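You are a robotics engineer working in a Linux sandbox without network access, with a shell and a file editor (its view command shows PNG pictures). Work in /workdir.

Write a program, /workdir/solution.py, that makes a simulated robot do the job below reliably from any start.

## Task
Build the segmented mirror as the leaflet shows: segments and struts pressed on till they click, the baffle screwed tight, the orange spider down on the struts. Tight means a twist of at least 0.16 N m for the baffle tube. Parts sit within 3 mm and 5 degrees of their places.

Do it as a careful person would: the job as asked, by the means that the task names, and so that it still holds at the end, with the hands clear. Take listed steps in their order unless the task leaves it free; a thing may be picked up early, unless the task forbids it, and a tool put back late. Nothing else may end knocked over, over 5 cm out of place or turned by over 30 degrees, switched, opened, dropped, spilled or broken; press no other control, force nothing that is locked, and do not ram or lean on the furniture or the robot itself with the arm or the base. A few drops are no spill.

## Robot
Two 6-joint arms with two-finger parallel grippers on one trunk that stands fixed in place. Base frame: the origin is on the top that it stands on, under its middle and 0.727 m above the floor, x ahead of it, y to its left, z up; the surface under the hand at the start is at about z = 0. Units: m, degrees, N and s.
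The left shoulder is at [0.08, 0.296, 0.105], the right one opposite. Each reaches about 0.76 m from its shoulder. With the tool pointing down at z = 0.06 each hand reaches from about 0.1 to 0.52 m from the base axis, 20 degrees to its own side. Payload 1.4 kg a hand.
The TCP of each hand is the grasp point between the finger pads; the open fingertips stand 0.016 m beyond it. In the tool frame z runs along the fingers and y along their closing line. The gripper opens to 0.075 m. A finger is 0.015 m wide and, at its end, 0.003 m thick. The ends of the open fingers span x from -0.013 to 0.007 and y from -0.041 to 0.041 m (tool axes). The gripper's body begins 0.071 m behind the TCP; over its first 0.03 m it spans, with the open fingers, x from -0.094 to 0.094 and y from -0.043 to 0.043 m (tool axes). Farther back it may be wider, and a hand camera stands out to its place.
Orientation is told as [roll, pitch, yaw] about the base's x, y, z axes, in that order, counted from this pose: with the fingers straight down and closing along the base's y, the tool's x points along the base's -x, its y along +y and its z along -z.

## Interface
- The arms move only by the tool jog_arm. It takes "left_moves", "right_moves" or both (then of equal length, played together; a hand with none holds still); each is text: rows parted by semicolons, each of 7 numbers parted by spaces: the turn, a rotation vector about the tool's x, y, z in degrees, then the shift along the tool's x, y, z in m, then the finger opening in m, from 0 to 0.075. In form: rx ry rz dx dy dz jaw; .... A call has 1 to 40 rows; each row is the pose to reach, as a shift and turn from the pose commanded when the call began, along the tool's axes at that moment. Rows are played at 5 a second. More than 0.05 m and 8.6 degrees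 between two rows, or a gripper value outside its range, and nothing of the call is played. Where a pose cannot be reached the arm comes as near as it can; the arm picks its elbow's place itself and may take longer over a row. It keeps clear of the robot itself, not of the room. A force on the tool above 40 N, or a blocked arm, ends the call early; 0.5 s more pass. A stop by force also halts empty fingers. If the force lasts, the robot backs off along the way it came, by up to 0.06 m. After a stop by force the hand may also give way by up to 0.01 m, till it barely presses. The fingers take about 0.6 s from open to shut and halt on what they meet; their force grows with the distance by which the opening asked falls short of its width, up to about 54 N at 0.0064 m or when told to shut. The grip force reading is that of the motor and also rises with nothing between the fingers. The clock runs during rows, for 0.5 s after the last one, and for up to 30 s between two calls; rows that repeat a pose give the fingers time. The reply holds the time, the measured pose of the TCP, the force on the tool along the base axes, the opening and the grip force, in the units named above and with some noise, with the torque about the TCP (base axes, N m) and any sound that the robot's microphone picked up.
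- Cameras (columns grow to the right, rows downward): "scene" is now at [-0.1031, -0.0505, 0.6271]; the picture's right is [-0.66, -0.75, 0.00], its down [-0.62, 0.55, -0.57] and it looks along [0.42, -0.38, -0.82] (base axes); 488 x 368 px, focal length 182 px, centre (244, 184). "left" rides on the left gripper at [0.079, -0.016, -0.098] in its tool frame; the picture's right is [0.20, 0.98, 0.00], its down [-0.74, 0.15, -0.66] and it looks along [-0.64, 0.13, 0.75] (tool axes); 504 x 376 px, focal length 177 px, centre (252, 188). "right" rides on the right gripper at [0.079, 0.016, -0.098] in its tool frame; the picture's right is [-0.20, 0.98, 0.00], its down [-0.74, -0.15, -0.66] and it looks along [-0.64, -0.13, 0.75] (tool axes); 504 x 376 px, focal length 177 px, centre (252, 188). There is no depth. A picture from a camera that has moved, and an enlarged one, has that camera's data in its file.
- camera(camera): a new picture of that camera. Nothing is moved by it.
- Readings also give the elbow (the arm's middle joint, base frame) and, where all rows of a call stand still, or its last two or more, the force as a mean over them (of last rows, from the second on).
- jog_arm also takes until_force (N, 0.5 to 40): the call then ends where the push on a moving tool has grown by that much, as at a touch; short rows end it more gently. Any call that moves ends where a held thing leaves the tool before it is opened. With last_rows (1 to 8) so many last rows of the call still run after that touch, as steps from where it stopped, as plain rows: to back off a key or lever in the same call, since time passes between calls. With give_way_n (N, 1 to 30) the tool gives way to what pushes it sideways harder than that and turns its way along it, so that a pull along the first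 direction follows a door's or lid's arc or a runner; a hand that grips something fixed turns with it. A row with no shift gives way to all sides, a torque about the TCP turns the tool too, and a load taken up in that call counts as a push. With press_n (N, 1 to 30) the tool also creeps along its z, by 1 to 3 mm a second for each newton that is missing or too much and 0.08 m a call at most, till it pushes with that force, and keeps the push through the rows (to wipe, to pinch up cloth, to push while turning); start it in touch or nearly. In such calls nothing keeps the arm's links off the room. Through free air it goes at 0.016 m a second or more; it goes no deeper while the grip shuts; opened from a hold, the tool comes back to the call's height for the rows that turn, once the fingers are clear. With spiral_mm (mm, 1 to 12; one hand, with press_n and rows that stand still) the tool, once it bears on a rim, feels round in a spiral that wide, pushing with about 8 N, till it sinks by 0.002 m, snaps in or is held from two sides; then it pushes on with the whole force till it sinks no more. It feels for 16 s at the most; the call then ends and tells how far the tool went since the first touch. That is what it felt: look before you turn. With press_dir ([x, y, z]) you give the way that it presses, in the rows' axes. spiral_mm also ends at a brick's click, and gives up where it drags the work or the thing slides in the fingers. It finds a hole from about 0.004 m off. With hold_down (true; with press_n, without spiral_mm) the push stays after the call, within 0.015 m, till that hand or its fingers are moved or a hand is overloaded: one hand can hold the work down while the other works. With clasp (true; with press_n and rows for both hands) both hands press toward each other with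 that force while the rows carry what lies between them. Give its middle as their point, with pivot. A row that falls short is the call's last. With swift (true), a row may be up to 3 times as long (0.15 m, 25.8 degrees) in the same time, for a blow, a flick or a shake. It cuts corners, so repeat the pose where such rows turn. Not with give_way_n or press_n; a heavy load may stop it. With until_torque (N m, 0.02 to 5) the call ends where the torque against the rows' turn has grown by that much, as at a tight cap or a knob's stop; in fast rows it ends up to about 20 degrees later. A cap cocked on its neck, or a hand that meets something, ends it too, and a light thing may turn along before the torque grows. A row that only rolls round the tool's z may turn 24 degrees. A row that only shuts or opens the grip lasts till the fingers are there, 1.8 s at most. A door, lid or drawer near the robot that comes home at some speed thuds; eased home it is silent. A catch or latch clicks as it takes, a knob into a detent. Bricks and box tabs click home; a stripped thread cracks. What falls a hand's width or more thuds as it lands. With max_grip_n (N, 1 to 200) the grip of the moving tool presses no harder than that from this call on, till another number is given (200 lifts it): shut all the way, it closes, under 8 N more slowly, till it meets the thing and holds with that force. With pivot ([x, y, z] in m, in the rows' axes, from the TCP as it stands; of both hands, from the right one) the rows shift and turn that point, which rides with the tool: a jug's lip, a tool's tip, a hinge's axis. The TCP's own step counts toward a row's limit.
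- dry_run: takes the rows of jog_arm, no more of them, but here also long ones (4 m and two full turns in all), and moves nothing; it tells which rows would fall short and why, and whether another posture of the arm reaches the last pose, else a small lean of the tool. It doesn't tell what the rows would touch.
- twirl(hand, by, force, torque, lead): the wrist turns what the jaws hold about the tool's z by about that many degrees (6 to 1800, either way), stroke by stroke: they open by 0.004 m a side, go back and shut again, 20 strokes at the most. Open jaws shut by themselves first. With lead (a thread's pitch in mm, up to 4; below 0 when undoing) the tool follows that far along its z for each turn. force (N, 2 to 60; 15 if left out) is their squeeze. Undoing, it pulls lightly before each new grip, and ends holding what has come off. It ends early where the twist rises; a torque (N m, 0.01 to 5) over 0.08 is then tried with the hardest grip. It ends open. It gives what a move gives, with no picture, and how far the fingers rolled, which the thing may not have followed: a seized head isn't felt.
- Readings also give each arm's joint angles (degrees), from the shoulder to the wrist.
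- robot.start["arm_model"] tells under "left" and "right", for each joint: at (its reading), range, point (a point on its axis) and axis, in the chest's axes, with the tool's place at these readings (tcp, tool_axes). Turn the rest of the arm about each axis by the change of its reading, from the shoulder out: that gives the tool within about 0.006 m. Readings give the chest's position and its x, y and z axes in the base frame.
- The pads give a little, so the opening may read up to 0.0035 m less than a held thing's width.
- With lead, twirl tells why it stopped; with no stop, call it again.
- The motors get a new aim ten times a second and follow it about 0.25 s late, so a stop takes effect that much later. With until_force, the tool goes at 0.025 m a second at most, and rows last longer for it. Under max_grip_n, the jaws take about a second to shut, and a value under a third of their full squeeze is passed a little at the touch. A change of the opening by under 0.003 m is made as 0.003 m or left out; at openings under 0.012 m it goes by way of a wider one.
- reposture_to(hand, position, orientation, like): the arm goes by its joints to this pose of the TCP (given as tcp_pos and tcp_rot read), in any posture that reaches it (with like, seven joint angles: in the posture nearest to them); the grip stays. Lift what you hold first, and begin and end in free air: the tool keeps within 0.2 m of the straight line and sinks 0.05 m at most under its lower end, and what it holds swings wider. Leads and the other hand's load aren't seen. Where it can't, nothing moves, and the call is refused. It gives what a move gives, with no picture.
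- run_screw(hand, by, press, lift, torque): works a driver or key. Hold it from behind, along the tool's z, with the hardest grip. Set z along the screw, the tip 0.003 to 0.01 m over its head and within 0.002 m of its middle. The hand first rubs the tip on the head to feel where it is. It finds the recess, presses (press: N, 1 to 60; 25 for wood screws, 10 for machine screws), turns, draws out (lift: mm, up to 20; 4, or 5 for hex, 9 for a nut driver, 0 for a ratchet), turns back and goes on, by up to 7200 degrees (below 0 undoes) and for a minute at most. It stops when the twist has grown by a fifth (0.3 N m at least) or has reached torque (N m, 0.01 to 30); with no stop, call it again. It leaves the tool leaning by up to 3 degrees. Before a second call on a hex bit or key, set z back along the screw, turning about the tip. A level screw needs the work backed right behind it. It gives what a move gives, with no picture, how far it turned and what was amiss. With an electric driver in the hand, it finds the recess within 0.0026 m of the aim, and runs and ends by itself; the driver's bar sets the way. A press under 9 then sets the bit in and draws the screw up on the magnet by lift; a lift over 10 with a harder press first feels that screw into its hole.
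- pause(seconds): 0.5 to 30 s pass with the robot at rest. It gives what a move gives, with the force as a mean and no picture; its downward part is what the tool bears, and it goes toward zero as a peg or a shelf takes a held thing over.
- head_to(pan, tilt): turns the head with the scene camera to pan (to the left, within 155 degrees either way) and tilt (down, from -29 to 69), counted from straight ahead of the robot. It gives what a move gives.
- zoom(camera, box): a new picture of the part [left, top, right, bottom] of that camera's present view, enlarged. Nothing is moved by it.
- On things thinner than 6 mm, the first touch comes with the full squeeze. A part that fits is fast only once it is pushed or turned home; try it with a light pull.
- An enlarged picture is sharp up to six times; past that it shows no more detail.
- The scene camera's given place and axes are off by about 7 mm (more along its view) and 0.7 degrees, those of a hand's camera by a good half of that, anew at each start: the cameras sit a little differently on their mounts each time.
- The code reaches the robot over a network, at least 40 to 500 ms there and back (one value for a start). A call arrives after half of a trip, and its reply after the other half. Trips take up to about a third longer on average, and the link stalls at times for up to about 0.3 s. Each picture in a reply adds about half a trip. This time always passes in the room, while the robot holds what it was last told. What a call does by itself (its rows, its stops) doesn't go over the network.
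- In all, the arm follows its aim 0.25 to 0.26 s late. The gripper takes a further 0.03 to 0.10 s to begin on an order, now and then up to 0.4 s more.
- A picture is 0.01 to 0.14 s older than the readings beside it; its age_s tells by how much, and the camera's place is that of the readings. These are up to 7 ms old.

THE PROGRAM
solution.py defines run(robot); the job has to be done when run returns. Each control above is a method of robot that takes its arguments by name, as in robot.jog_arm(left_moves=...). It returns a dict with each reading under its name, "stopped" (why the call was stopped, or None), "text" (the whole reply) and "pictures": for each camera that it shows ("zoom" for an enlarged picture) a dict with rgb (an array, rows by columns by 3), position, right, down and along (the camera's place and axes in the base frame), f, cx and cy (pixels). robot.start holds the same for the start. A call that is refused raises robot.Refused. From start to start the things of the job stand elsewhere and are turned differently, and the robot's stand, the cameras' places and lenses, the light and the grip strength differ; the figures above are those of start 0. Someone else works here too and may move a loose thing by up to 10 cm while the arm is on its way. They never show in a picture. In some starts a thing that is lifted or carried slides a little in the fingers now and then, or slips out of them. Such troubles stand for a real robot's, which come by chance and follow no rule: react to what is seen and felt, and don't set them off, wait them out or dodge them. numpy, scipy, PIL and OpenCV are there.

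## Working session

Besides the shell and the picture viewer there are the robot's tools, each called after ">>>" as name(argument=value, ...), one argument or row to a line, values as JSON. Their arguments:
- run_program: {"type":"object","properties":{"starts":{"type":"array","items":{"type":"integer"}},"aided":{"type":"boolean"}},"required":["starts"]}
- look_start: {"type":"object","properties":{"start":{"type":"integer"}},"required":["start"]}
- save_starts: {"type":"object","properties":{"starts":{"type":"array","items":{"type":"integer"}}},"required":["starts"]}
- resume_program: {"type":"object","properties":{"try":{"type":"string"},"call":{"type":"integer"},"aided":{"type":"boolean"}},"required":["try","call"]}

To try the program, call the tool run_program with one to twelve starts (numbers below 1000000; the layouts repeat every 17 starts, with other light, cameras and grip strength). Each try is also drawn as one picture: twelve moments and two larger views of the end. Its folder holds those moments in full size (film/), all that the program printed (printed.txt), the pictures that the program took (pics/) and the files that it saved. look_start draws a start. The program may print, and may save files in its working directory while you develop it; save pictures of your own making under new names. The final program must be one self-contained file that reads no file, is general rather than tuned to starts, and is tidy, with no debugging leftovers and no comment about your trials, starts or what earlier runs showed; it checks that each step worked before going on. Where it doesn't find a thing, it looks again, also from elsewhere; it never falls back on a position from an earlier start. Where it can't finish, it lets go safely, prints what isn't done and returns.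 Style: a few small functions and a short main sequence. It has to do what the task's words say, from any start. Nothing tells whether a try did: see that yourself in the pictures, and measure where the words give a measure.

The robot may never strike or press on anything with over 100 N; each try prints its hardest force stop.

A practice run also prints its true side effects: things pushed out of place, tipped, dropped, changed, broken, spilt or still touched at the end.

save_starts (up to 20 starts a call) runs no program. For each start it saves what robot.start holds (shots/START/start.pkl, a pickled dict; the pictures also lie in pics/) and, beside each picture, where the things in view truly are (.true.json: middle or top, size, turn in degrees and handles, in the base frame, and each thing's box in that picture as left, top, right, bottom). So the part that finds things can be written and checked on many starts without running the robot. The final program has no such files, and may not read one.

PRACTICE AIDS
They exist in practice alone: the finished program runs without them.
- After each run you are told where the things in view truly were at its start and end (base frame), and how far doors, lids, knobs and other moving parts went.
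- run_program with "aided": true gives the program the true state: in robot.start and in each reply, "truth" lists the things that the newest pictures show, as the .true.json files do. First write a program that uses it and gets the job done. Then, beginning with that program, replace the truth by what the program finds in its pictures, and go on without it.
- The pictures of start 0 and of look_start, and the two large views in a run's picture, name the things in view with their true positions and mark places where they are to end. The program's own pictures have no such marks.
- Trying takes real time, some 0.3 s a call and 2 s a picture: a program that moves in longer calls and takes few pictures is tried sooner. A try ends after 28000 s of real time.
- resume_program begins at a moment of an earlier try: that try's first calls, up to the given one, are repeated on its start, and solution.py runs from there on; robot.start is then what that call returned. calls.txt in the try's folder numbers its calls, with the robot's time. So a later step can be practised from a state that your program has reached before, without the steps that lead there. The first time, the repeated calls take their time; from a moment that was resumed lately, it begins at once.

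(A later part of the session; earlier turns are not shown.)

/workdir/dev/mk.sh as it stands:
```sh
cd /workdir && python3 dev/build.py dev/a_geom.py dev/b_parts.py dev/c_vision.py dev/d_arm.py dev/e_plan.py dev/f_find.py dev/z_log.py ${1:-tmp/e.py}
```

```bash
cd /workdir; cat dev/a_geom.py dev/b_parts.py
```

```text
"""Builds the segmented mirror with the arm that stands nearest to its backplate.

Every part is found in pictures by fitting its outline, is measured again in the fingers,
and is then set on its place as the hand camera sees it. Lengths are in metres.
"""
import copy
import itertools
import re
from dataclasses import dataclass

import cv2
import numpy as np
from scipy import ndimage
from scipy.optimize import least_squares
from scipy.spatial import ConvexHull
from scipy.spatial.transform import Rotation

DEG = np.pi / 180
UP = np.array([0.0, 0.0, 1.0])
inv = np.linalg.inv
norm = np.linalg.norm


# ---------------------------------------------------------------- poses

def pose(shift=(0, 0, 0), turn=(0, 0, 0)):
    """A 4x4 pose from a shift and a rotation vector."""
    T = np.eye(4)
    T[:3, :3] = cv2.Rodrigues(np.array(turn, float))[0]
    T[:3, 3] = shift
    return T


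def upright(place, yaw=0.0):
    return pose(place, (0, 0, yaw))


def raised(T, height):
    return pose((0, 0, height)) @ T


def turn_of(T):
    return Rotation.from_matrix(T[..., :3, :3]).as_rotvec()


def yaw_of(T):
    return np.arctan2(T[1, 0], T[0, 0])


def tilt_of(T):
    return np.arccos(np.clip(T[2, 2], -1, 1))


def bearing(v):
    return np.arctan2(v[1], v[0])


def polar(radius, angle, z=0.0):
    return np.array([radius * np.cos(angle), radius * np.sin(angle), z])


def wrapped(angle, period=2 * np.pi):
    return (angle + period / 2) % period - period / 2


def apply(T, points):
    return np.asarray(points) @ T[:3, :3].T + T[:3, 3]


def apart(A, B):
    """The level distance between two poses."""
    return norm(A[:2, 3] - B[:2, 3])


# ---------------------------------------------------------------- shapes

class Solid:
    """A convex piece of a thing. Its colour tells how its outline shows; None only hides."""

    def __init__(self, corners, colour=None):
        self.corners, self.colour = np.array(corners, float), colour
        self.planes = np.unique(ConvexHull(self.corners).equations.round(7), axis=0)
        self.middle = self.corners.mean(0)
        self.radius = norm(self.corners - self.middle, axis=1).max()

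    def gap(self, points):
        """How far points lie outside, at the least."""
        return (points @ self.planes[:, :3].T + self.planes[:, 3]).max(-1)

    def depth(self, origin, rays):
        """How far along each ray the solid begins; infinite where it is missed."""
        slope = rays @ self.planes[:, :3].T
        reach = -(self.planes[:, :3] @ origin + self.planes[:, 3]) / (slope + 1e-12)
        enter = np.where(slope < 0, reach, 0).max(1)
        return np.where(enter < np.where(slope >= 0, reach, np.inf).min(1), enter, np.inf)


def lathe(profile, colour=None, at=(0, 0, 0), sides=24, phase=0.0):
    """A solid round a vertical axis, from (radius, height) pairs."""
    angles = phase + np.arange(sides) * 2 * np.pi / sides
    return Solid([polar(r, a, z) + at for r, z in profile for a in angles], colour)


def rod(radius, bottom, top, colour=None, **more):
    return lathe([(radius, bottom), (radius, top)], colour, **more)


def block(xs, ys, zs, colour=None, yaw=0.0):
    return Solid(apply(upright((0, 0, 0), yaw), list(itertools.product(xs, ys, zs))), colour)


def box_round(T, solids, margin):
    """The corners of a box round a thing."""
    corners = np.vstack([solid.corners for solid in solids])
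    return apply(T, list(itertools.product(*zip(corners.min(0) - margin, corners.max(0) + margin))))


def placed(T, solids):
    return [Solid(apply(T, solid.corners), solid.colour) for solid in solids]


def row_of_balls(a, b, radius, count):
    return [(*p, radius) for p in np.linspace(a, b, count)]
from a_geom import *  #dev


# ---------------------------------------------------------------- the kit

# The backplate's x axis points to the socket that is nearest to the leaflet.
PLATE_TOP = 0.029
PEGS = [upright(polar(0.052, a * DEG, 0.003), a * DEG) for a in range(-90, 270, 60)]
SOCKETS = [upright(polar(0.090, a * DEG, 0.002)) for a in (0, 120, 240)]
PLATE = [rod(0.1049, -0.0089, -0.0011, "white", sides=48), rod(0.011, 0, 0.012)]
for spot in (peg[:3, 3] * (1, 1, 0) for peg in PEGS):
    PLATE += [rod(0.01495, -0.0003, 0.003, "dark", at=spot), rod(0.008, 0, 0.011, at=spot, sides=6)]
for spot in (socket[:3, 3] * (1, 1, 0) for socket in SOCKETS):
    PLATE += [rod(0.010, 0, 0.0178, at=spot), rod(0.0062, 0.0179, 0.018, "dark", at=spot)]

HEXAGON = [lathe([(0.0283, 0), (0.02872, 0.0004), (0.02872, 0.0157), (0.0284, 0.016)], "gold", sides=6, phase=30 * DEG)]
TUBE = [lathe([(0.017, 0), (0.0174, 0.032), (0.0174, 0.055), (0.0164, 0.056)], "dark")]
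STICK = [rod(0.0059, 0, 0.014), rod(0.0059, 0.014, 0.108, "dark"), rod(0.0059, 0.108, 0.114, "white"),
         lathe([(0.003, 0.114), (0.003, 0.125), (0.001, 0.128)], "white", sides=12)]
STAR = [lathe([(0.016, 0), (0.016, 0.025), (0.0142, 0.027)], "orange")]
for arm_angle in (0, 120 * DEG, 240 * DEG):
    STAR += [block((0.012, 0.083), (-0.0019, 0.0019), (0, 0.0085), "orange", arm_angle),
             rod(0.0091, 0, 0.0082, "orange", at=polar(0.09, arm_angle))]

CUPS = [pose((x, 0, 0.005)) for x in (-0.05, 0, 0.05)]
RACK = [block((-0.084, 0.084), (-0.0235, 0.0235), (0, 0.005), "blue")]
RACK += [rod(0.0119, 0, 0.024, "blue", at=cup[:3, 3]) for cup in CUPS]


def printed(across, up, colour):
    """A patch of the leaflet's face, from its edges along and up the face."""
    face = pose((0, -0.0965, 0), (63 * DEG, 0, 0))
    layers = (0, 0.001) if colour == "card" else (0.001, 0.002)
    return Solid(apply(face, list(itertools.product(across, up, layers))), colour)


TENT = [Solid([(x, y, z) for x in (-0.21, 0.21) for y, z in ((-0.0965, 0), (0.0965, 0), (0.039, 0.266))])]
PAGE = [printed((-0.21, 0.21), (0, 0.297), "card"), printed((-0.197, 0.088), (0.272, 0.291), "dark")]
PAGE += [printed((x - 0.026, x + 0.026), (y - 0.016, y + 0.016), "gold") for x, y in (
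    (-0.038, 0.208), (0.050, 0.200), (0.149, 0.189), (-0.151, 0.042), (-0.048, 0.042), (0.052, 0.056), (0.151, 0.064))]


@dataclass(eq=False)
class Kind:
    """A kind of thing, with what it takes to find it."""
    name: str
    solids: list
    turns: int          # how many of its turns about its upright axis look alike; 24 if it is round
    colour: str         # from afar it is a patch of this colour,
    height: float       # at this height
    size: float         # and of about this radius
    yaw_step: float     # in degrees, when it is searched for


@dataclass(eq=False)
class Part(Kind):
    """A kind of part, with what it takes to grip it and to put it on."""
    balls: list
    width: float
    headings: range     # of the hand, in the part's axes
    tilts: tuple        # of the hand, the best first
    grip_height: float  # of the fingertips
    lead: float         # how far above its place it first meets what it goes on


ANY_HEADING = range(0, 360, 15)
BACKPLATE = Kind("backplate", PLATE, 3, "white", PLATE_TOP, 0.08, 5)
FULL_RACK = Kind("strut rack", RACK + [s for cup in CUPS for s in placed(cup, STICK)], 2, "dark", 0.03, 0.04, 6)
SEGMENT = Part("mirror segment", HEXAGON, 6, "gold", 0.012, 0.025, 15,
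               [(*polar(0.02, a * DEG, 0.008), 0.01) for a in range(30, 390, 60)],
               0.050, range(30, 390, 60), (10, 0, 20, 30), 0.0065, 0.008)
BAFFLE = Part("baffle tube", TUBE, 24, "dark", 0.03, 0.02, 360, row_of_balls((0, 0, 0.015), (0, 0, 0.04), 0.02, 3),
              0.035, ANY_HEADING, (0,), 0.036, 0.012)
STRUT = Part("strut", STICK, 24, "dark", 0.006, 0.01, 360, row_of_balls((0, 0, 0.006), (0, 0, 0.122), 0.007, 12),
             0.012, ANY_HEADING, (20, 30, 10, 40), 0.07, 0.018)
SPIDER = Part("spider", STAR, 3, "orange", 0.02, 0.02, 4,
              [b for a in (0, 120, 240) for b in row_of_balls((0, 0, 0.008), polar(0.09, a * DEG, 0.005), 0.01, 7)],
              0.032, ANY_HEADING, (20, 10, 30), 0.0145, 0.014)


# The work place: the bench's top and the wall in the backplate's axes, the robot's mast in its own.
BENCH_TOP = [block((-0.33, 0.37), (-1, 1), (-0.1, -PLATE_TOP))]
WALL = [block((0.42, 0.6), (-1, 1), (-0.1, 1))]
MAST = [rod(0.055, 0, 0.04), Solid([polar(0.03, a) + at for a in range(7) for at in ((0, 0, 0), (-0.12, 0, 0.5))])]
ARM_FOOT = [rod(0.05, 0, 0.09), block((-0.04, 0.04), (-0.105, 0.105), (0, 0.006))]
```

```bash
cd /workdir; cat dev/c_vision.py
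```

```text
from a_geom import *  #dev


# ---------------------------------------------------------------- fitting shapes to pictures

class View:
    """A picture with its camera's pose, and the bodies (pose, solids) that may hide things."""

    def __init__(self, picture, camera, bodies=()):
        self.rgb = np.asarray(picture["rgb"], np.float32)
        self.f, self.centre = picture["f"], np.array([picture["cx"], picture["cy"]]) - 0.5
        self.camera, self.bodies = camera, list(bodies)
        red, green, blue = self.channels = cv2.split(cv2.GaussianBlur(self.rgb, (0, 0), 0.7))
        self.cues = {"dark": -np.maximum(np.maximum(red, green), blue) / 128,
                     "white": red / 128, "blue": -red / 128,
                     "gold": 2 * (red - blue) / (red + blue + 60),
                     "orange": 3 * (red - np.maximum(green, blue)) / (red + green + 60)}
        self.cues["card"] = self.cues["gold"]

    def unhidden(self):
        bare = copy.copy(self)
        bare.bodies = []
        return bare

    def pixels(self, points):
        local = (np.asarray(points) - self.camera[:3, 3]) @ self.camera[:3, :3]
        return self.f * local[..., :2] / np.maximum(local[..., 2:], 1e-3) + self.centre

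    def rays(self, pixels):
        flat = (pixels - self.centre) / self.f
        return np.c_[flat, np.ones(len(flat))] @ self.camera[:3, :3].T

    def inside(self, pixels, margin=0):
        size = np.array(self.rgb.shape[1::-1]) - 1
        return ((pixels >= margin) & (pixels <= size - margin)).all(-1)

    def first_hit(self, pixels, bodies):
        """For each pixel the nearest solid of these bodies (or None), and its depth."""
        rays = self.rays(pixels)
        hit, depth = np.full(len(rays), None), np.full(len(rays), np.inf)
        for T, solids in bodies:
            origin, local = apply(inv(T), self.camera[:3, 3]), rays @ T[:3, :3]
            for solid in solids:
                d = solid.depth(origin, local)
                hit[d < depth], depth = solid, np.minimum(depth, d)
        return hit, depth


def told_camera(picture):
    T = np.eye(4)
    axes = np.array([picture["right"], picture["down"], picture["along"]]).T
    T[:3, :3], T[:3, 3] = Rotation.from_matrix(axes).as_matrix(), picture["position"]
    return T


def photograph(robot, camera, whole, points=None):
    """A new picture, enlarged as far as these points stay in it. whole is the camera's full view."""
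    size = np.array(whole.rgb.shape[1::-1])
    pixels = np.clip([(0, 0), size] if points is None else whole.pixels(points), 0, size)
    half = size / 2 * max((np.ptp(pixels, axis=0) / size).max(), 1 / 6)
    if half[0] > 0.42 * size[0]:
        return robot.camera(camera=camera)["pictures"][camera]
    middle = np.clip((pixels.min(0) + pixels.max(0)) / 2, half, size - half)
    box = [int(round(edge)) for edge in (*(middle - half), *(middle + half))]
    return robot.zoom(camera=camera, box=box)["pictures"]["zoom"]


def silhouette(view, T, solid, spacing):
    """Evenly spaced points of a solid's outline, with their outward directions in the picture."""
    world = apply(T, solid.corners)
    if ((world - view.camera[:3, 3]) @ view.camera[:3, 2]).min() < 0.005:
        return np.zeros((0, 3)), np.zeros((0, 2))
    flat = view.pixels(world)
    loop = cv2.convexHull(flat.astype(np.float32), returnPoints=False)[:, 0]
    loop = np.r_[loop, loop[0]]
    sides = np.diff(flat[loop], axis=0)
    run = np.r_[0, np.cumsum(norm(sides, axis=1) + 1e-9)]
    marks = np.linspace(0, run[-1], int(np.clip(run[-1] / spacing, 12, 200)), endpoint=False)
    side = np.searchsorted(run, marks, "right") - 1
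    share = ((marks - run[side]) / np.diff(run)[side])[:, None]
    points = solid.corners[loop[side]] * (1 - share) + solid.corners[loop[side + 1]] * share
    return points, sides[side][:, ::-1] * (1, -1) / np.diff(run)[side, None]


def outline(view, T, solids, spacing=4, margin=2.0):
    """The part of a thing's outline that should show: points, outward directions, colours."""
    pieces = [(s, *silhouette(view, T, s, spacing)) for s in solids if s.colour]
    owner = np.concatenate([np.full(len(p), s) for s, p, _ in pieces])
    points, out = np.vstack([p[1] for p in pieces]), np.vstack([p[2] for p in pieces])
    world = apply(T, points)
    keep = view.inside(view.pixels(world), 3)
    owner, points, out, world = owner[keep], points[keep], out[keep], world[keep]
    pixels, bodies = view.pixels(world), [(T, solids), *view.bodies]
    within, _ = view.first_hit(pixels - out * min(margin, 1.0), bodies)
    beyond, depth = view.first_hit(pixels + out * margin, bodies)
    own_depth = (world - view.camera[:3, 3]) @ view.camera[:3, 2]
    colour = np.array([s.colour for s in owner], object)
    behind = np.array([s.colour if s else "" for s in beyond], object)
    keep = (within == owner) & (depth > own_depth - 0.006) & (behind != colour)
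    return points[keep], out[keep], colour[keep]


def sample(image, pixels):
    return ndimage.map_coordinates(image, [pixels[..., 1], pixels[..., 0]], order=1, mode="nearest")


def profiles(view, colours, pixels):
    """The colour cue of each outline point at its own pixels (first axis: the points)."""
    values = np.zeros(pixels.shape[:-1])
    for colour in set(colours):
        values[colours == colour] = sample(view.cues[colour], pixels[colours == colour])
    return values


def edges(view, pixels, out, colours, reach):
    """How far out from each pixel its colour ends, and whether such an edge is there."""
    steps = np.arange(-reach - 2.5, reach + 2.6, 0.5)
    across = pixels[:, None] + steps[:, None] * out[:, None]
    values, steps = profiles(view, colours, across), steps[2:-2]
    drop = values[:, :-4] - values[:, 4:]
    rows = np.arange(len(drop))[:, None]
    best = (drop * (1 - 0.4 * (steps / (reach + 0.5)) ** 2))[:, 3:-3].argmax(1)[:, None] + 3
    found = (drop[rows, best] > np.maximum(drop[rows, best + (-1, 1)] - 0.01, 0.06)).all(1)
    rgb = np.stack([sample(channel, across) for channel in view.channels], -1)
    change = norm(rgb[:, :-4] - rgb[:, 4:], axis=2)
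    best += change[rows, best + np.arange(-2, 3)].argmax(1)[:, None] - 2
    a, b, c = change[rows, best + (-1, 0, 1)].T
    return steps[best[:, 0]] + 0.5 * np.clip(0.5 * (c - a) / np.maximum(2 * b - a - c, 1e-6), -0.5, 0.5), found


@dataclass
class Fit:
    pose: np.ndarray
    share: float    # of the outline that should show, the part that lies on an edge
    count: float    # outline points that lie on an edge


def strength(found):
    return found.share * max(found.count, 0)


def fit(views, guess, solids, spread, reach=0.004):
    """Move a thing from a guess until its outline lies on the edges in the views.

    spread tells how far it may be off, in its own axes: three shifts, then three turns.
    """
    x, spread = np.zeros(6), np.array(spread, float)
    moved = lambda y: guess @ pose(y[:3] * spread[:3], y[3:] * spread[3:])
    for narrowing in (1, 0.7, 0.45, 0.25, 0.1, 0):
        slopes, gaps, scales, expected = [], [], [], 0
        for view in views:
            T = moved(x)
            span = max(2.0, narrowing * reach * view.f / norm(T[:3, 3] - view.camera[:3, 3]))
            points, out, colours = outline(view, T, solids)
            pixels = view.pixels(apply(T, points))
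            gap, found = edges(view, pixels, out, colours, span)
            nudged = [view.pixels(apply(moved(x + 0.01 * e), points)) for e in np.eye(6)]
            slopes.append(((np.array(nudged) - pixels) * out).sum(2).T[found] / 0.01)
            gaps.append(gap[found])
            scales.append(np.full(found.sum(), span / 3))
            expected += len(points)
        slope, gap, scale = np.vstack(slopes), np.concatenate(gaps), np.concatenate(scales)
        step = np.zeros(6)
        for _ in range(6):
            weight = 0.5 / (1 + ((gap - slope @ step) / scale) ** 2) ** 2
            step = np.linalg.solve(slope.T * weight @ slope + np.eye(6), slope.T * weight @ gap - x)
        x += step
    count = int((abs(gap - slope @ step) < 1.2).sum())
    return Fit(moved(x), count / max(expected, 1), count)


def slide(view, guess, solids, span, step, yaws=(0,), band=0.003):
    """The level shift and turn from a guess at which a thing's colours match best."""
    grid = np.arange(-span, span + 1e-9, step)
    shifts = np.array([(x, y, 0) for x in grid for y in grid])
    band = max(1.5, band * view.f / norm(guess[:3, 3] - view.camera[:3, 3]))
    best = Fit(guess, 0, 0)
    for yaw in yaws:
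        T = guess @ upright((0, 0, 0), yaw)
        points, out, colours = outline(view, T, solids, spacing=max(3, band))
        pixels = view.pixels(apply(T, points)[:, None] + shifts)
        drop = (profiles(view, colours, pixels - band * out[:, None])
                - profiles(view, colours, pixels + band * out[:, None]))
        votes = (np.tanh(drop / 0.3) * view.inside(pixels)).sum(0)
        found = Fit(pose(shifts[votes.argmax()]) @ T, votes.max() / max(len(points), 1), votes.max())
        best = max(best, found, key=strength)
    return best


def spots(view, colour, height, size, centre, radius):
    """Places round a centre where a patch of this colour and size stands out, the plainest first."""
    pitch = 0.004
    axis = np.arange(-radius, radius, pitch)
    grid = np.stack(np.broadcast_arrays(centre[0] + axis[:, None], centre[1] + axis, height), -1)
    pixels = view.pixels(grid)
    top = sample(view.cues[colour], pixels)
    contrast = ndimage.gaussian_filter(top, 0.5 * size / pitch) - ndimage.gaussian_filter(top, size / pitch)
    peaks = (contrast == ndimage.maximum_filter(contrast, int(2 * size / pitch))) & (contrast > 0.02)
    peaks &= view.inside(pixels) & (np.hypot(axis[:, None], axis) < radius)
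    places = grid[peaks][np.argsort(-contrast[peaks])]
    in_front = view.first_hit(view.pixels(places), view.bodies)[1]
    return places[in_front > (places - view.camera[:3, 3]) @ view.camera[:3, 2]] * (1, 1, 0)
```

```bash
cd /workdir; cat dev/d_arm.py dev/e_plan.py
```

```text
from c_vision import *  #dev
from b_parts import *  #dev


# ---------------------------------------------------------------- the arm

OPEN = 0.075
JOINTS = [0, 1, 3, 4, 5, 6]
POINTING_DOWN = pose(turn=(0, np.pi, 0))


class Trouble(Exception):
    """A step did not work out."""


def finger_level(height, jaw, side):
    """The corners of a finger's cross-section at a height above its tip."""
    thick = np.interp(height, [0, 0.027, 0.076], [0.0029, 0.007, 0.0259])
    return [(x, side * (jaw / 2 + y), 0.014 - height)
            for x in (0.0055 + 0.031 * height, -0.0068 - 0.86 * height)
            for y in (0.043 * height - 0.0002, thick)]


def hand_solids(jaw, colour=None):
    pieces = [(0, 0.027, colour), (0.027, 0.055, colour), (0.055, 0.082, None)]
    fingers = [Solid(finger_level(a, jaw, side) + finger_level(b, jaw, side), c)
               for side in (1, -1) for a, b, c in pieces]
    return fingers + [block((-0.094, 0.012), (-0.055, 0.055), (-0.17, -0.06))]


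def hand_balls(jaw, camera):
    """Balls (x, y, z, radius) that fill the hand, in the tool's axes."""
    balls = row_of_balls((-0.044, 0, -0.11), (-0.044, 0, -0.17), 0.033, 3)
    balls += row_of_balls((-0.02, camera[1], -0.11), camera + (0, 0, -0.008), 0.009, 7)
    balls += [(*(camera + (0.005, 0, -0.006)), 0.019)]
    for y in (-0.036, -0.012, 0.012, 0.036):
        balls += row_of_balls((-0.078, y, -0.082), (-0.004, y, -0.082), 0.018, 5)
    for side, height in itertools.product((1, -1), (0.002, 0.01, 0.019, 0.03, 0.043, 0.057, 0.072)):
        corners = np.array(finger_level(height, jaw, side))
        radius = abs(corners[1, 1] - corners[0, 1]) / 2 + 0.0005
        front, back = corners[:2].mean(0) - (radius / 2, 0, 0), corners[2:].mean(0) + (radius, 0, 0)
        balls += row_of_balls(front, back, radius, 3 + int(height / 0.015))
    return np.array(balls)


class Chain:
    """The kinematics of one arm, for many postures at once."""

    def __init__(self, start, side):
        model, chest = start["arm_model"][side], np.array(start["chest position"])
        self.rest, self.limits = np.radians(model["at"])[JOINTS], np.radians(model["range"])[JOINTS]
        self.points, axes = np.array(model["point"])[JOINTS] + chest, np.array(model["axis"])[JOINTS]
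        self.axes = axes / norm(axes, axis=1)[:, None]
        self.home = pose(model["tcp"] + chest, Rotation.from_matrix(model["tool_axes"]).inv().as_rotvec())
        self.base = self.points[0] * (1, 1, 0)

    def frames(self, q):
        """The tool's poses, and the joints' points and axes."""
        q = np.atleast_2d(q)
        R, shift, points, axes = np.tile(np.eye(3), (len(q), 1, 1)), np.zeros((len(q), 3)), [], []
        for point, axis, angle in zip(self.points, self.axes, (q - self.rest).T[:, :, None, None]):
            points.append(R @ point + shift)
            axes.append(R @ axis)
            K = np.cross(np.eye(3), axis)
            R = R @ (np.eye(3) + np.sin(angle) * K + (1 - np.cos(angle)) * K @ K)
            shift = points[-1] - R @ point
        T = np.tile(np.eye(4), (len(q), 1, 1))
        T[:, :3, :3], T[:, :3, 3] = R, shift
        return T @ self.home, np.stack(points, 1), np.stack(axes, 1)

    def solve(self, goals, seed=None):
        """Postures for the poses, and whether each pose is reached."""
        goals = np.reshape(goals, (-1, 4, 4))
        q = np.tile(np.radians([0, 15, 100, 45, 90, 0]) if seed is None else seed, (len(goals), 1))
        if seed is None:
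            wrist = goals[:, :3] @ (-0.044, 0, -0.17, 1) - self.base
            way = np.arctan2(wrist[:, 1], wrist[:, 0]) - bearing(self.points[3] - self.base)
            q[:, 0] = self.rest[0] + way * self.axes[0, 2]
        for _ in range(30):
            T, points, axes = self.frames(q)
            miss = np.c_[goals[:, :3, 3] - T[:, :3, 3], 0.1 * turn_of(goals @ inv(T))]
            if abs(miss).max() < 1e-6:
                break
            slope = np.concatenate([np.cross(axes, T[:, None, :3, 3] - points), 0.1 * axes], 2)
            step = np.linalg.solve(slope @ slope.swapaxes(1, 2) + 1e-5 * np.eye(6), slope @ miss[..., None])
            q = q + step[..., 0] / np.maximum(1, abs(step).max(1) / 0.5)
        return q, norm(miss, axis=1) < 2e-4

    def burden(self, q):
        """The torque of the arm's own weight on each joint."""
        _, points, axes = self.frames(q)
        load = np.zeros(points.shape[:2])
        for joint, mass, centre in ((1, 1.4, points[:, 1:3].mean(1)), (2, 1.0, points[:, 2:4].mean(1)),
                                    (3, 0.5, points[:, 4]), (5, 0.9, points[:, 5] - 0.03 * axes[:, 5] * self.axes[5, 2])):
            moment = np.cross(centre[:, None] - points[:, :joint + 1], -9.8 * mass * UP)
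            load[:, :joint + 1] += (moment * axes[:, :joint + 1]).sum(2)
        return load


class Arm:
    """One arm, moved by where its tool truly is: its readings are put right by what it has seen."""

    def __init__(self, robot, side):
        self.robot, self.side, self.chain = robot, side, Chain(robot.start, side)
        self.error, self.sightings, self.heard = np.zeros(18), [], []
        self.q, self.jaw = self.chain.rest, OPEN
        self.note(robot.start)
        self.aim = self.read
        self.lens = robot.start["pictures"][side]
        self.told_mount = self.mount = inv(self.read) @ told_camera(self.lens)

    def note(self, reply):
        self.reply = reply
        turn = Rotation.from_euler("xyz", reply[self.side + "_tcp_rot"], degrees=True).as_rotvec()
        self.read = pose(reply[self.side + "_tcp_pos"], turn) @ POINTING_DOWN
        self.width = reply[self.side + "_gripper_width"]
        self.force = np.array(reply[self.side + "_contact_force"])
        self.take_posture(self.read, np.radians(reply[self.side + "_joint angles"])[JOINTS])
        self.heard += re.findall(r"heard: (.*)", reply["text"])
        return reply

    def take_posture(self, read, seed):
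        self.read_q = self.chain.solve(read, seed)[0][0]
        self.q = self.read_q + self.offsets(self.read_q)[0]
        self.tool = self.chain.frames(self.q)[0][0]

    def offsets(self, q, error=None):
        """How far the joints truly stand from their readings."""
        error = self.error if error is None else error
        return error[:6] + error[6:12] * self.chain.burden(q)

    def motor_angles(self, q):
        return q - self.offsets(q - self.offsets(q))

    def reaches(self, goals, seed=None):
        """Postures for the poses, and whether each lies well within the joints' ranges."""
        q, ok = self.chain.solve(goals, seed)
        room = abs(self.motor_angles(q) - self.chain.limits.mean(1)) - np.ptp(self.chain.limits, axis=1) / 2
        return q, ok & (room.max(1) < -2 * DEG) & (q[:, 2] > 22 * DEG)

    def calibrate(self, plate):
        """Fit the joints' errors and the backplate's pose to all sightings of the backplate."""
        q, seen = (np.array(column) for column in zip(*self.sightings))
        doubt = np.r_[np.array([0.7, 1.5, 1.5, 3, 3, 3, 0.1, 0.15, 0.2, 0.5, 0.5, 0.1]) * DEG,
                      [0.001] * 3, [0.4 * DEG] * 3]

        def misfit(x):
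            error = x[:18] * doubt
            cameras = self.chain.frames(q + self.offsets(q, error))[0] @ pose(error[12:15], error[15:]) @ self.mount
            miss = inv(moved(x)) @ cameras @ seen
            return np.r_[miss[:, :3, 3].ravel() / 0.0007, turn_of(miss).ravel() / (0.25 * DEG), x[:18]]

        moved = lambda x: upright(np.r_[plate[:2, 3] + 0.01 * x[18:20], PLATE_TOP], yaw_of(plate) + 0.01 * x[20])
        x = least_squares(misfit, np.r_[self.error / doubt, 0, 0, 0], loss="soft_l1", f_scale=3, max_nfev=12).x
        self.error = x[:18] * doubt
        self.take_posture(self.read, self.read_q)
        return moved(x)

    def tool_at(self, read_q):
        return self.chain.frames(read_q + self.offsets(read_q))[0][0]

    def camera(self, read_q=None):
        tool = self.tool if read_q is None else self.tool_at(read_q)
        return tool @ pose(self.error[12:15], self.error[15:]) @ self.mount

    def find_fingers(self):
        """Learn where the hand camera truly sits from the outline of the open fingers."""
        fingers = hand_solids(self.width, "dark")
        view = self.look(apply(self.tool, [(x, y, 0) for x in (-0.025, 0.025) for y in (-0.06, 0.06)]))
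        view.camera, view.bodies = self.mount, []
        rough = max((slide(view, pose(UP * z), fingers, 0.012, 0.0015, band=0.001)
                     for z in np.arange(-0.012, 0.013, 0.003)), key=lambda match: match.share)
        seen = fit([view], rough.pose, fingers, [0.004] * 3 + [1e-5] * 3, 0.002)
        print("    fingers", fmt(seen.pose), rough.share, seen.share)  #dev
        if seen.share > 0.4:
            self.mount = inv(seen.pose) @ self.mount

    def send(self, aims, **options):
        """Play commanded poses as rows; tell whether they were played to the end."""
        for first in range(0, len(aims), 40):
            part = aims[first:first + 40]
            rows = [np.r_[turn_of(T) / DEG, T[:3, 3], self.jaw] for T in inv(self.aim) @ part]
            text = ";".join(" ".join(f"{value:.5f}" for value in row) for row in rows)
            reply = self.note(self.robot.jog_arm(**{self.side + "_moves": text}, **options))
            short = bool(reply["stopped"]) or "out of reach" in reply["text"]
            self.aim = self.read if short or "press_n" in options else part[-1]
            if short:
                return False
        return True

    def follow(self, postures, pace=1.0, **options):
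        """Go through the postures, starting and stopping gently."""
        line = np.vstack([np.linspace(a, b, 25) for a, b in zip([self.q, *postures], postures)])
        T = self.chain.frames(line)[0]
        hops = inv(T[:-1]) @ T[1:]
        effort = np.maximum(norm(hops[:, :3, 3], axis=1) / 0.03, norm(turn_of(hops), axis=1) / (6 * DEG))
        run = np.r_[0, np.cumsum(effort / pace + 1e-9)]
        count = int(run[-1]) + 3
        speeds = np.minimum(np.minimum(np.arange(count) + 1, np.arange(count, 0, -1)), 3)
        marks = np.cumsum(np.r_[speeds, 0]) / speeds.sum() * run[-1]
        q = np.array([np.interp(marks, run, joint) for joint in line.T]).T
        arrived = self.send(self.chain.frames(self.motor_angles(q))[0], **options)
        lag = inv(self.aim) @ self.read
        if norm(lag[:3, 3]) > 0.006 or norm(turn_of(lag)) > 2 * DEG:
            self.aim = self.read
        return arrived

    def line(self, goal, count=6):
        """Postures along the straight way to a pose."""
        hop = inv(self.tool) @ goal
        shares = np.arange(1, count + 1) / count
        return self.chain.solve([self.tool @ pose(s * hop[:3, 3], s * turn_of(hop)) for s in shares], self.q)[0]

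    def shift(self, goal, pace=0.5, **options):
        return self.follow(self.line(goal), pace, **options)

    def settle(self, goal, point=(0, 0, 0), within=0.0005):
        """Work off the joints' friction until a point that rides with the tool is where it should be."""
        for _ in range(8):
            miss = inv(self.tool) @ goal
            shift, turn = apply(miss, point) - point, turn_of(miss)
            if norm(shift) < within and norm(turn) < 0.5 * DEG:
                break
            turn = turn * (norm(turn) > 0.35 * DEG)
            step = pose(point + shift, turn) @ pose(np.negative(point))
            self.send([self.aim @ step] * 2)

    def grip(self, jaw, **options):
        self.jaw = jaw
        return self.send([self.aim] * 3, **options)

    def solids(self):
        """The whole arm, roughly, in the base's axes."""
        joints = self.chain.frames(self.q)[1][0, 1:]
        cube = 0.04 * np.array(list(itertools.product((-1, 1), repeat=3)))
        links = [Solid(np.vstack([a + cube, b + cube])) for a, b in zip(joints, joints[1:])]
        return links + placed(self.tool, hand_solids(self.jaw) + [block((0, 0.1), (-0.035, 0.035), (-0.125, -0.085))])

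    def look(self, points=None, bodies=()):
        """A picture from the hand camera, enlarged round these points if any are given."""
        picture = photograph(self.robot, self.side, View(self.lens, self.camera()), points)
        self.take_posture(told_camera(picture) @ inv(self.told_mount), self.read_q)
        return View(picture, self.camera(), [(self.tool, hand_solids(self.width)), *bodies])


def grasp_pose(tip, heading, tilt=0.0):
    """The tool's pose with the middle of its fingertips at a point, leaning out along a heading."""
    return upright(tip, heading) @ pose(turn=(0, -tilt, 0)) @ POINTING_DOWN @ pose((0.0006, 0, -0.014))
from d_arm import *  #dev


# ---------------------------------------------------------------- keeping clear

def clearance(arm, postures, balls, bodies):
    """For each posture, the least room between the bodies and the arm with these balls at its tool."""
    T, joints, _ = arm.chain.frames(postures)
    links = np.concatenate([np.linspace(joints[:, k], joints[:, k + 1], n, axis=1)
                            for k, n in ((1, 6), (2, 6), (3, 2))], 1)[:, 3:]
    centres = np.concatenate([balls[:, :3] @ T[:, :3, :3].swapaxes(1, 2) + T[:, None, :3, 3], links], 1)
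    radii = np.broadcast_to(np.r_[balls[:, 3], [0.045] * links.shape[1]], centres.shape[:2])
    room = np.full(radii.shape, 0.05)
    for place, solids in bodies:
        local = apply(inv(place), centres)
        for solid in solids:
            near = ((local - solid.middle) ** 2).sum(2) < (solid.radius + radii + 0.05) ** 2
            room[near] = np.minimum(room[near], solid.gap(local[near]) - radii[near])
    return room.min(1)


def ways(arm, goal):
    """Ways to a posture, the shortest first: straight, or with the arm drawn in or up as it swings."""
    drawn = [grasp_pose(arm.chain.base + polar(r, 0, z), 0, tilt * DEG)
             for r in (0.11, 0.16, 0.22, 0.28, 0.35, 0.42, 0.5) for z in (0.06, 0.09, 0.12, 0.15, 0.19, 0.24, 0.3)
             for tilt in (0, 20, 40, 60)]
    folds, ok = arm.reaches(drawn)
    options = [[goal]]
    for fold in folds[ok]:
        first, last = (np.r_[q[0], fold[1:5], q[5]] for q in (arm.q, goal))
        options += [[(first + last) / 2, goal], [first, goal], [last, goal], [first, last, goal]]
    length = lambda way: norm(np.diff([arm.q, *way], axis=0) * (1, 1, 1, 0.6, 0.6, 0.3), axis=1).sum()
    return sorted(options, key=length)


def route(arm, goal, balls, bodies, margin=0.025):
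    """A way to a posture that keeps a margin from the bodies, or as much of it as its ends do."""
    ends = clearance(arm, [arm.q, goal], balls, bodies) - 0.002
    options = ways(arm, goal)
    for wanted in (margin, margin / 3):
        for way in options:
            for hop in (12 * DEG, 2 * DEG):
                line = np.vstack([np.linspace(a, b, 2 + int(abs(b - a).max() / hop))
                                  for a, b in zip([arm.q, *way], way)])
                gone = np.array([abs(line - end).max(1) for end in (arm.q, goal)])
                needed = np.minimum((ends[:, None] + 0.02 * gone).min(0), wanted)
                if (clearance(arm, line, balls, bodies) < needed).any():
                    break
            else:
                return way
    raise Trouble("no clear way for the arm")


def draw_in(arm):
    """Lift the hand and draw it straight back toward its shoulder."""
    radius = norm(arm.tool[:2, 3] - arm.chain.base[:2])
    folds = arm.reaches([grasp_pose(arm.chain.base + (r, 0, 0.165), 0, 15 * DEG) for r in (radius - 0.015, 0.17)])[0]
    arm.follow([np.r_[arm.q[0], fold[1:5], arm.q[5] * share] for fold, share in zip(folds, (1, 0))])
```

```bash
cd /workdir; cat dev/f_find.py dev/z_log.py tmp/e.py dev/build.py
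```

```text
from e_plan import *  #dev


# ---------------------------------------------------------------- finding things

def pinpoint(view, guess, solids, span=0.02, twist=8 * DEG, depth=0.004):
    """Fit a thing that stands upright, starting from a rough guess."""
    T = slide(view, guess, solids, span, span / 8, np.linspace(-twist, twist, 7 if twist else 1), span / 7).pose
    T = fit([view], T, solids, (0.01, 0.01, depth, 0.005, 0.005, 0.1), span / 4).pose
    return fit([view], T, solids, (0.003, 0.003, depth / 2, 0.005, 0.005, 0.05), 0.002)


def likeness(view, T, solids):
    """How well a thing's colours match at a pose; little, if most of it cannot be seen there."""
    shown = len(outline(view, T, solids)[0])
    whole = len(outline(view.unhidden(), T, solids)[0])
    return slide(view, T, solids, 0, 1, band=0.002).share * min(1, shown / max(0.6 * whole, 12))


def search(look, kind, centre, radius, wanted=1, allowed=lambda T: True):
    """Up to so many things of a kind round a centre: spotted in a whole picture, proved in a close one."""
    whole, found = look(), []
    places = spots(whole, kind.colour, kind.height, kind.size, centre, radius)
    guesses = [upright(place + UP * PLATE_TOP * (kind is BACKPLATE)) for place in places]
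    yaws = np.arange(0, 360 / kind.turns, kind.yaw_step) * DEG
    rough = [slide(whole, T, kind.solids, 0.8 * kind.size, 0.004, yaws, 0.004)
             for T in list(filter(allowed, guesses))[:wanted + 11]]
    for match in sorted(rough, key=lambda m: -m.share)[:wanted + 2]:
        T = match.pose
        if match.share > 0.2 and len(found) < wanted and allowed(T) and all(apart(T, F) > 0.04 for F in found):
            view = look(box_round(T, kind.solids, 0.03))
            best = max((pinpoint(view, T @ upright((0, 0, 0), turn * DEG), kind.solids, 0.02, 8 * DEG * (kind.turns < 24), 0.008)
                        for turn in (0, 60)[:1 + (kind is BACKPLATE)]), key=strength)
            print("   ", kind.name, round(match.share, 2), fmt(best.pose), round(best.share, 2), best.count, round(likeness(view, best.pose, kind.solids), 2))  #dev
            if best.share + likeness(view, best.pose, kind.solids) > 1.1:
                found.append(best.pose)
    return found


def find_leaflet(views, plate):
    """The backplate's pose with its x axis toward the leaflet, and the leaflet's pose."""
    options = []
    for turn, across, view in itertools.product((0, 120, 240), np.arange(-0.16, 0.17, 0.08), views):
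        turned = plate @ upright((0, 0, 0), turn * DEG)
        guess = turned @ upright((0.225, across, -PLATE_TOP), -90 * DEG)
        options.append((slide(view, guess, PAGE, 0.048, 0.008, np.arange(-12, 13, 4) * DEG, 0.008), turned, view))
    match, turned, view = max(options, key=lambda option: strength(option[0]))
    print("    leaflet", fmt(inv(turned) @ match.pose), match.share, match.count, sorted(round(strength(o[0])) for o in options)[-6:])  #dev
    if match.share < 0.25:
        raise Trouble("the leaflet was not found")
    return turned, fit(views, match.pose, PAGE, (0.01, 0.01, 0.001, 0.002, 0.002, 0.05), 0.008).pose


@dataclass(eq=False)
class Thing:
    kind: Kind
    pose: np.ndarray


class Bench:
    """What stands where, as the working arm has it, and the looking that keeps this up to date."""

    def __init__(self, robot):
        self.robot, self.arms = robot, [Arm(robot, side) for side in ("left", "right")]
        self.scene, self.skew = robot.start["pictures"]["scene"], np.eye(4)
        self.fixed = [(np.eye(4), MAST)] + [(pose(arm.chain.base), ARM_FOOT) for arm in self.arms]
        self.arm = self.plate = self.rack = None
        self.built, self.loose, self.vacated = list(PLATE), [], []

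    def bodies(self, without=()):
        """All that may hide something or be run into, but for the working arm."""
        bodies = self.fixed + [(np.eye(4), arm.solids()) for arm in self.arms if arm is not self.arm]
        bodies += [(T, solids) for T, solids in ((self.plate, self.built), (self.rack, RACK)) if T is not None]
        return [body for body in bodies + [(thing.pose, thing.kind.solids) for thing in self.loose]
                if not any(body[0] is T for T in without)]

    def obstacles(self, without=()):
        """The same with the bench's top, which counts as high as a strut until the rack is found."""
        top = block((-1, 1), (-1, 1), (-0.1, 0.135 if self.rack is None else 0))
        return self.bodies(without) + [(np.eye(4), [top]), (self.plate.copy(), WALL)]

    def from_above(self, points=None):
        picture = photograph(self.robot, "scene", View(self.scene, self.skew @ told_camera(self.scene)), points)
        if points is None:
            self.scene = picture
        own = [(np.eye(4), self.arm.solids())] if self.arm else []
        return View(picture, self.skew @ told_camera(picture), self.bodies() + own)

    def from_hand(self, points=None, without=()):
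        return self.arm.look(points, self.bodies(without))

    def go(self, goal, load=()):
        """Bring the tool to a pose by a clear way."""
        posture, ok = self.arm.reaches(goal)
        if not ok[0]:
            raise Trouble("a pose is out of reach")
        balls = np.vstack([hand_balls(self.arm.jaw, self.arm.mount[:3, 3]), *load])
        if not self.arm.follow(route(self.arm, posture[0], balls, self.obstacles())):
            raise Trouble("the arm was stopped on its way")

    def find_backplate(self):
        """Draw both arms in, find the backplate and choose the arm that stands nearest to it."""
        for arm in self.arms:
            draw_in(arm)
        pan, tilt = self.robot.start["head pan, tilt"]
        for turn in (0, 45, -45, 90, -90):
            if turn:
                self.robot.head_to(pan=float(np.clip(pan + turn, -150, 150)), tilt=55)
            for self.plate in search(self.from_above, BACKPLATE, (0.25, 0), 0.6):
                self.skew = pose(UP * (PLATE_TOP - self.plate[2, 3]))
                self.plate = upright(apply(self.skew, self.plate[:3, 3]), yaw_of(self.plate))
                self.arm = min(self.arms, key=lambda arm: apart(pose(arm.chain.base), self.plate))
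                return
        raise Trouble("the backplate was not found")

    def calibrate(self):
        """Learn the arm's errors from views of the backplate, and find the leaflet in the same views."""
        arm, first, views = self.arm, self.plate, []
        heading = bearing(self.plate[:3, 3] - arm.chain.base)
        for back, height, yaw, tilt in ((0.01, 0.16, 0, 15), (0.01, 0.085, 0, 0), (0, 0.08, 75, 0),
                                        (0, 0.08, -75, 0), (0, 0.1, 0, 28), (0.01, 0.165, 0, 15)):
            tip = self.plate[:3, 3] * (1, 1, 0) - polar(back, heading, -height)
            arm.follow(arm.reaches(grasp_pose(tip, heading + yaw * DEG, tilt * DEG))[0])
            if len(views) == 1:
                arm.find_fingers()
            views.append((arm.look(), arm.read_q))
            if len(views) > 1:
                self.sight_backplate(views[-1][0], first=not arm.sightings)
        for view, read_q in views:
            view.camera = arm.camera(read_q)
            view.bodies = [(arm.tool_at(read_q), hand_solids(OPEN)), (self.plate, PLATE)]
        self.skew = self.plate @ inv(first @ upright((0, 0, 0), 60 * DEG * round((yaw_of(self.plate) - yaw_of(first)) / (60 * DEG)))) @ self.skew
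        self.plate, leaflet = find_leaflet([view for view, _ in views[1:]], self.plate)
        self.fixed.append((leaflet, TENT))

    def sight_backplate(self, view, first):
        """Fit the backplate in a view of the hand camera and put the arm's errors right by it."""
        starts = itertools.product((0, 60), (-0.012, 0, 0.012)) if first else [(0, 0)]
        rough = max((slide(view, self.plate @ upright(UP * rise, turn * DEG), PLATE, 0.036 if first else 0.021, 0.003,
                           np.arange(-6, 7, 3) * DEG) for turn, rise in starts), key=strength)
        seen = max((fit([view], fit([view], rough.pose @ upright((0, 0, 0), turn * DEG), PLATE, [0.01] * 3 + [0.05] * 3, 0.006).pose,
                        PLATE, [0.01] * 3 + [0.05] * 3, 0.002) for turn in (0, 60)[:1 + first]), key=strength)
        print("    plate", fmt(seen.pose), round(rough.share, 2), round(seen.share, 2), seen.count)  #dev
        if seen.share > 0.7:
            self.arm.sightings.append((self.arm.read_q, inv(view.camera) @ seen.pose))
            self.plate = self.arm.calibrate(seen.pose)

    def free_for(self, T, look_from=None):
        """Whether a thing that is not yet known could stand here."""
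        local = apply(inv(self.plate), T[:3, 3])
        probe = T[:3, 3] + 0.01 * UP
        taken = any(solid.gap(apply(inv(place), probe)) < 0.012 for place, solids in self.bodies() for solid in solids)
        return -0.32 < local[0] < 0.36 and norm(local[:2]) > 0.11 and not taken

    def look_for(self, kind, wanted, look, centre=None, radius=0.58):
        """Search one view for more things of a kind, and note them."""
        centre = self.plate[:2, 3] if centre is None else centre
        found = search(look, kind, centre, radius, wanted, self.free_for) if wanted > 0 else []
        for T in found:
            if kind is FULL_RACK:
                self.rack = T
                self.loose += [Thing(STRUT, T @ cup) for cup in CUPS]
            else:
                self.loose.append(Thing(kind, T))
        return len(found)

    def missing(self, kind, count):
        return int(self.rack is None) if kind is FULL_RACK else count - sum(t.kind is kind for t in self.loose)

    def survey(self, needs):
        """Look round with both cameras, from one place after another, until these things are known."""
        heading = bearing(self.plate[:3, 3] - self.arm.chain.base)
        for swing in (None, 45, -45, 90, -90, 0):
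            if swing is not None:
                way = heading + swing * DEG
                try:
                    self.go(grasp_pose(self.arm.chain.base + polar(0.18, way, 0.175), way, 20 * DEG))
                except Trouble:
                    continue
            for look in (self.from_above, self.from_hand):
                whole = look()
                for kind, count in needs.items():
                    whole.bodies = self.bodies() + whole.bodies
                    self.look_for(kind, self.missing(kind, count), lambda p=None: whole if p is None else look(p))
                if all(self.missing(*need) <= 0 for need in needs.items()):
                    return
import pickle, sys, time
LOG=[]; LIVE=[]
import builtins, os
def print(*a):
    if os.path.basename(sys.argv[0]).startswith('t') and os.getcwd()=='/workdir': builtins.print(*a)
    else:
        with open('log.txt','a') as f: builtins.print(*a,file=f)
def fmt(T): return f"{np.round(T[:3,3]*1e3,1)} {np.round(Rotation.from_matrix(T[:3,:3]).as_euler('xyz',degrees=True),2)}"
np.set_printoptions(suppress=True,linewidth=200)
_note=Arm.note
def note(self,reply):
    r=_note(self,reply)
    extra=[l for l in r['text'].split('\n') if not l.startswith(('left_','right_','chest','head','clock')) and 'joints allow' not in l]
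    if VERB or extra: print('   .',r['clock'],'tool',fmt(self.tool@POINTING_DOWN),'F',self.force,'w',self.width,r[self.side+'_finger_force'],extra)
    return r
Arm.note=note; VERB=True
_look=Arm.look
def look(self,*a,**k):
    v=_look(self,*a,**k); LOG.append(dict(rgb=v.rgb.astype('u1'),f=v.f,centre=v.centre,camera=v.camera,tool=self.tool,read_q=self.read_q,width=self.width,clock=self.reply['clock'],pic=None)); LIVE.append(v); return v
Arm.look=look
def save(**k): pickle.dump(dict(views=LOG,**k),open('log.pkl','wb'))
def truth(robot,name):
    return [t for t in robot.camera(camera='scene')['truth'] if t['name']==name]
def restore(robot,run,start,side='right'):
    L=pickle.load(open(f'/workdir/runs/{run}/log.pkl','rb')); S=pickle.load(open(f'/workdir/shots/{start}/start.pkl','rb'))
    class R: pass
    r=R(); r.start=S; a=Arm(r,side); a.robot=robot; a.error=L['error']; a.mount=L['mount']; a.note(robot.pause(seconds=0.5)); a.aim=a.read; a.jaw=OPEN if a.reply[side+'_finger_force']<5 else 0
    return a,L['plate']

def truth_check(b):
    T=b.robot.camera(camera='scene').get('truth',[]); S=inv(b.skew)
    for t in b.loose:
        c=apply(S,t.pose[:3,3]); d=[(norm(np.array(u['centre'][:2])-c[:2]),u['name']) for u in T]
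        print('  known',t.kind.name,fmt(t.pose),[(round(x*1e3),n) for x,n in sorted(d)[:1]])
    for u in T:
        if u['name']=='leaflet': print('  leaflet true',u['centre'],u['yaw'],'found',fmt(S@b.fixed[-1][0]))
def run(robot):
    global VERB; VERB=False
    b=Bench(robot)
    try:
        b.find_backplate(); b.calibrate(); print('errors',np.round(b.arm.error[:12]/DEG,2),np.round(b.arm.error[12:]*1e3,1))
        b.survey({FULL_RACK:1,SEGMENT:6,BAFFLE:1,SPIDER:1}); truth_check(b)
    finally:
        robot_=b.robot; b.robot=None
        for a in b.arms: a.robot=None
        save(error=b.arm and b.arm.error,mount=b.arm and b.arm.mount,plate=b.plate)
import sys, re
out=[]
for f in sys.argv[1:]:
    out.append(''.join(l for l in open(f) if not l.rstrip().endswith('#dev')).strip('\n'))
open('/workdir/solution.py','w').write('\n\n\n'.join(out)+'\n')
```

```bash
cd /workdir; sh dev/mk.sh; python3 -c "import solution"; ls runs
```

```text
002_start1
003_start1
004_start1
005_start1
006_start1
007_start1
008_start1
009_start1
010_start0
010_start1
010_start2
010_start3
010_start4
010_start5
010_start6
010_start7
010_start8
011_start10
011_start11
011_start12
011_start13
011_start14
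011_start15
011_start16
011_start9
```

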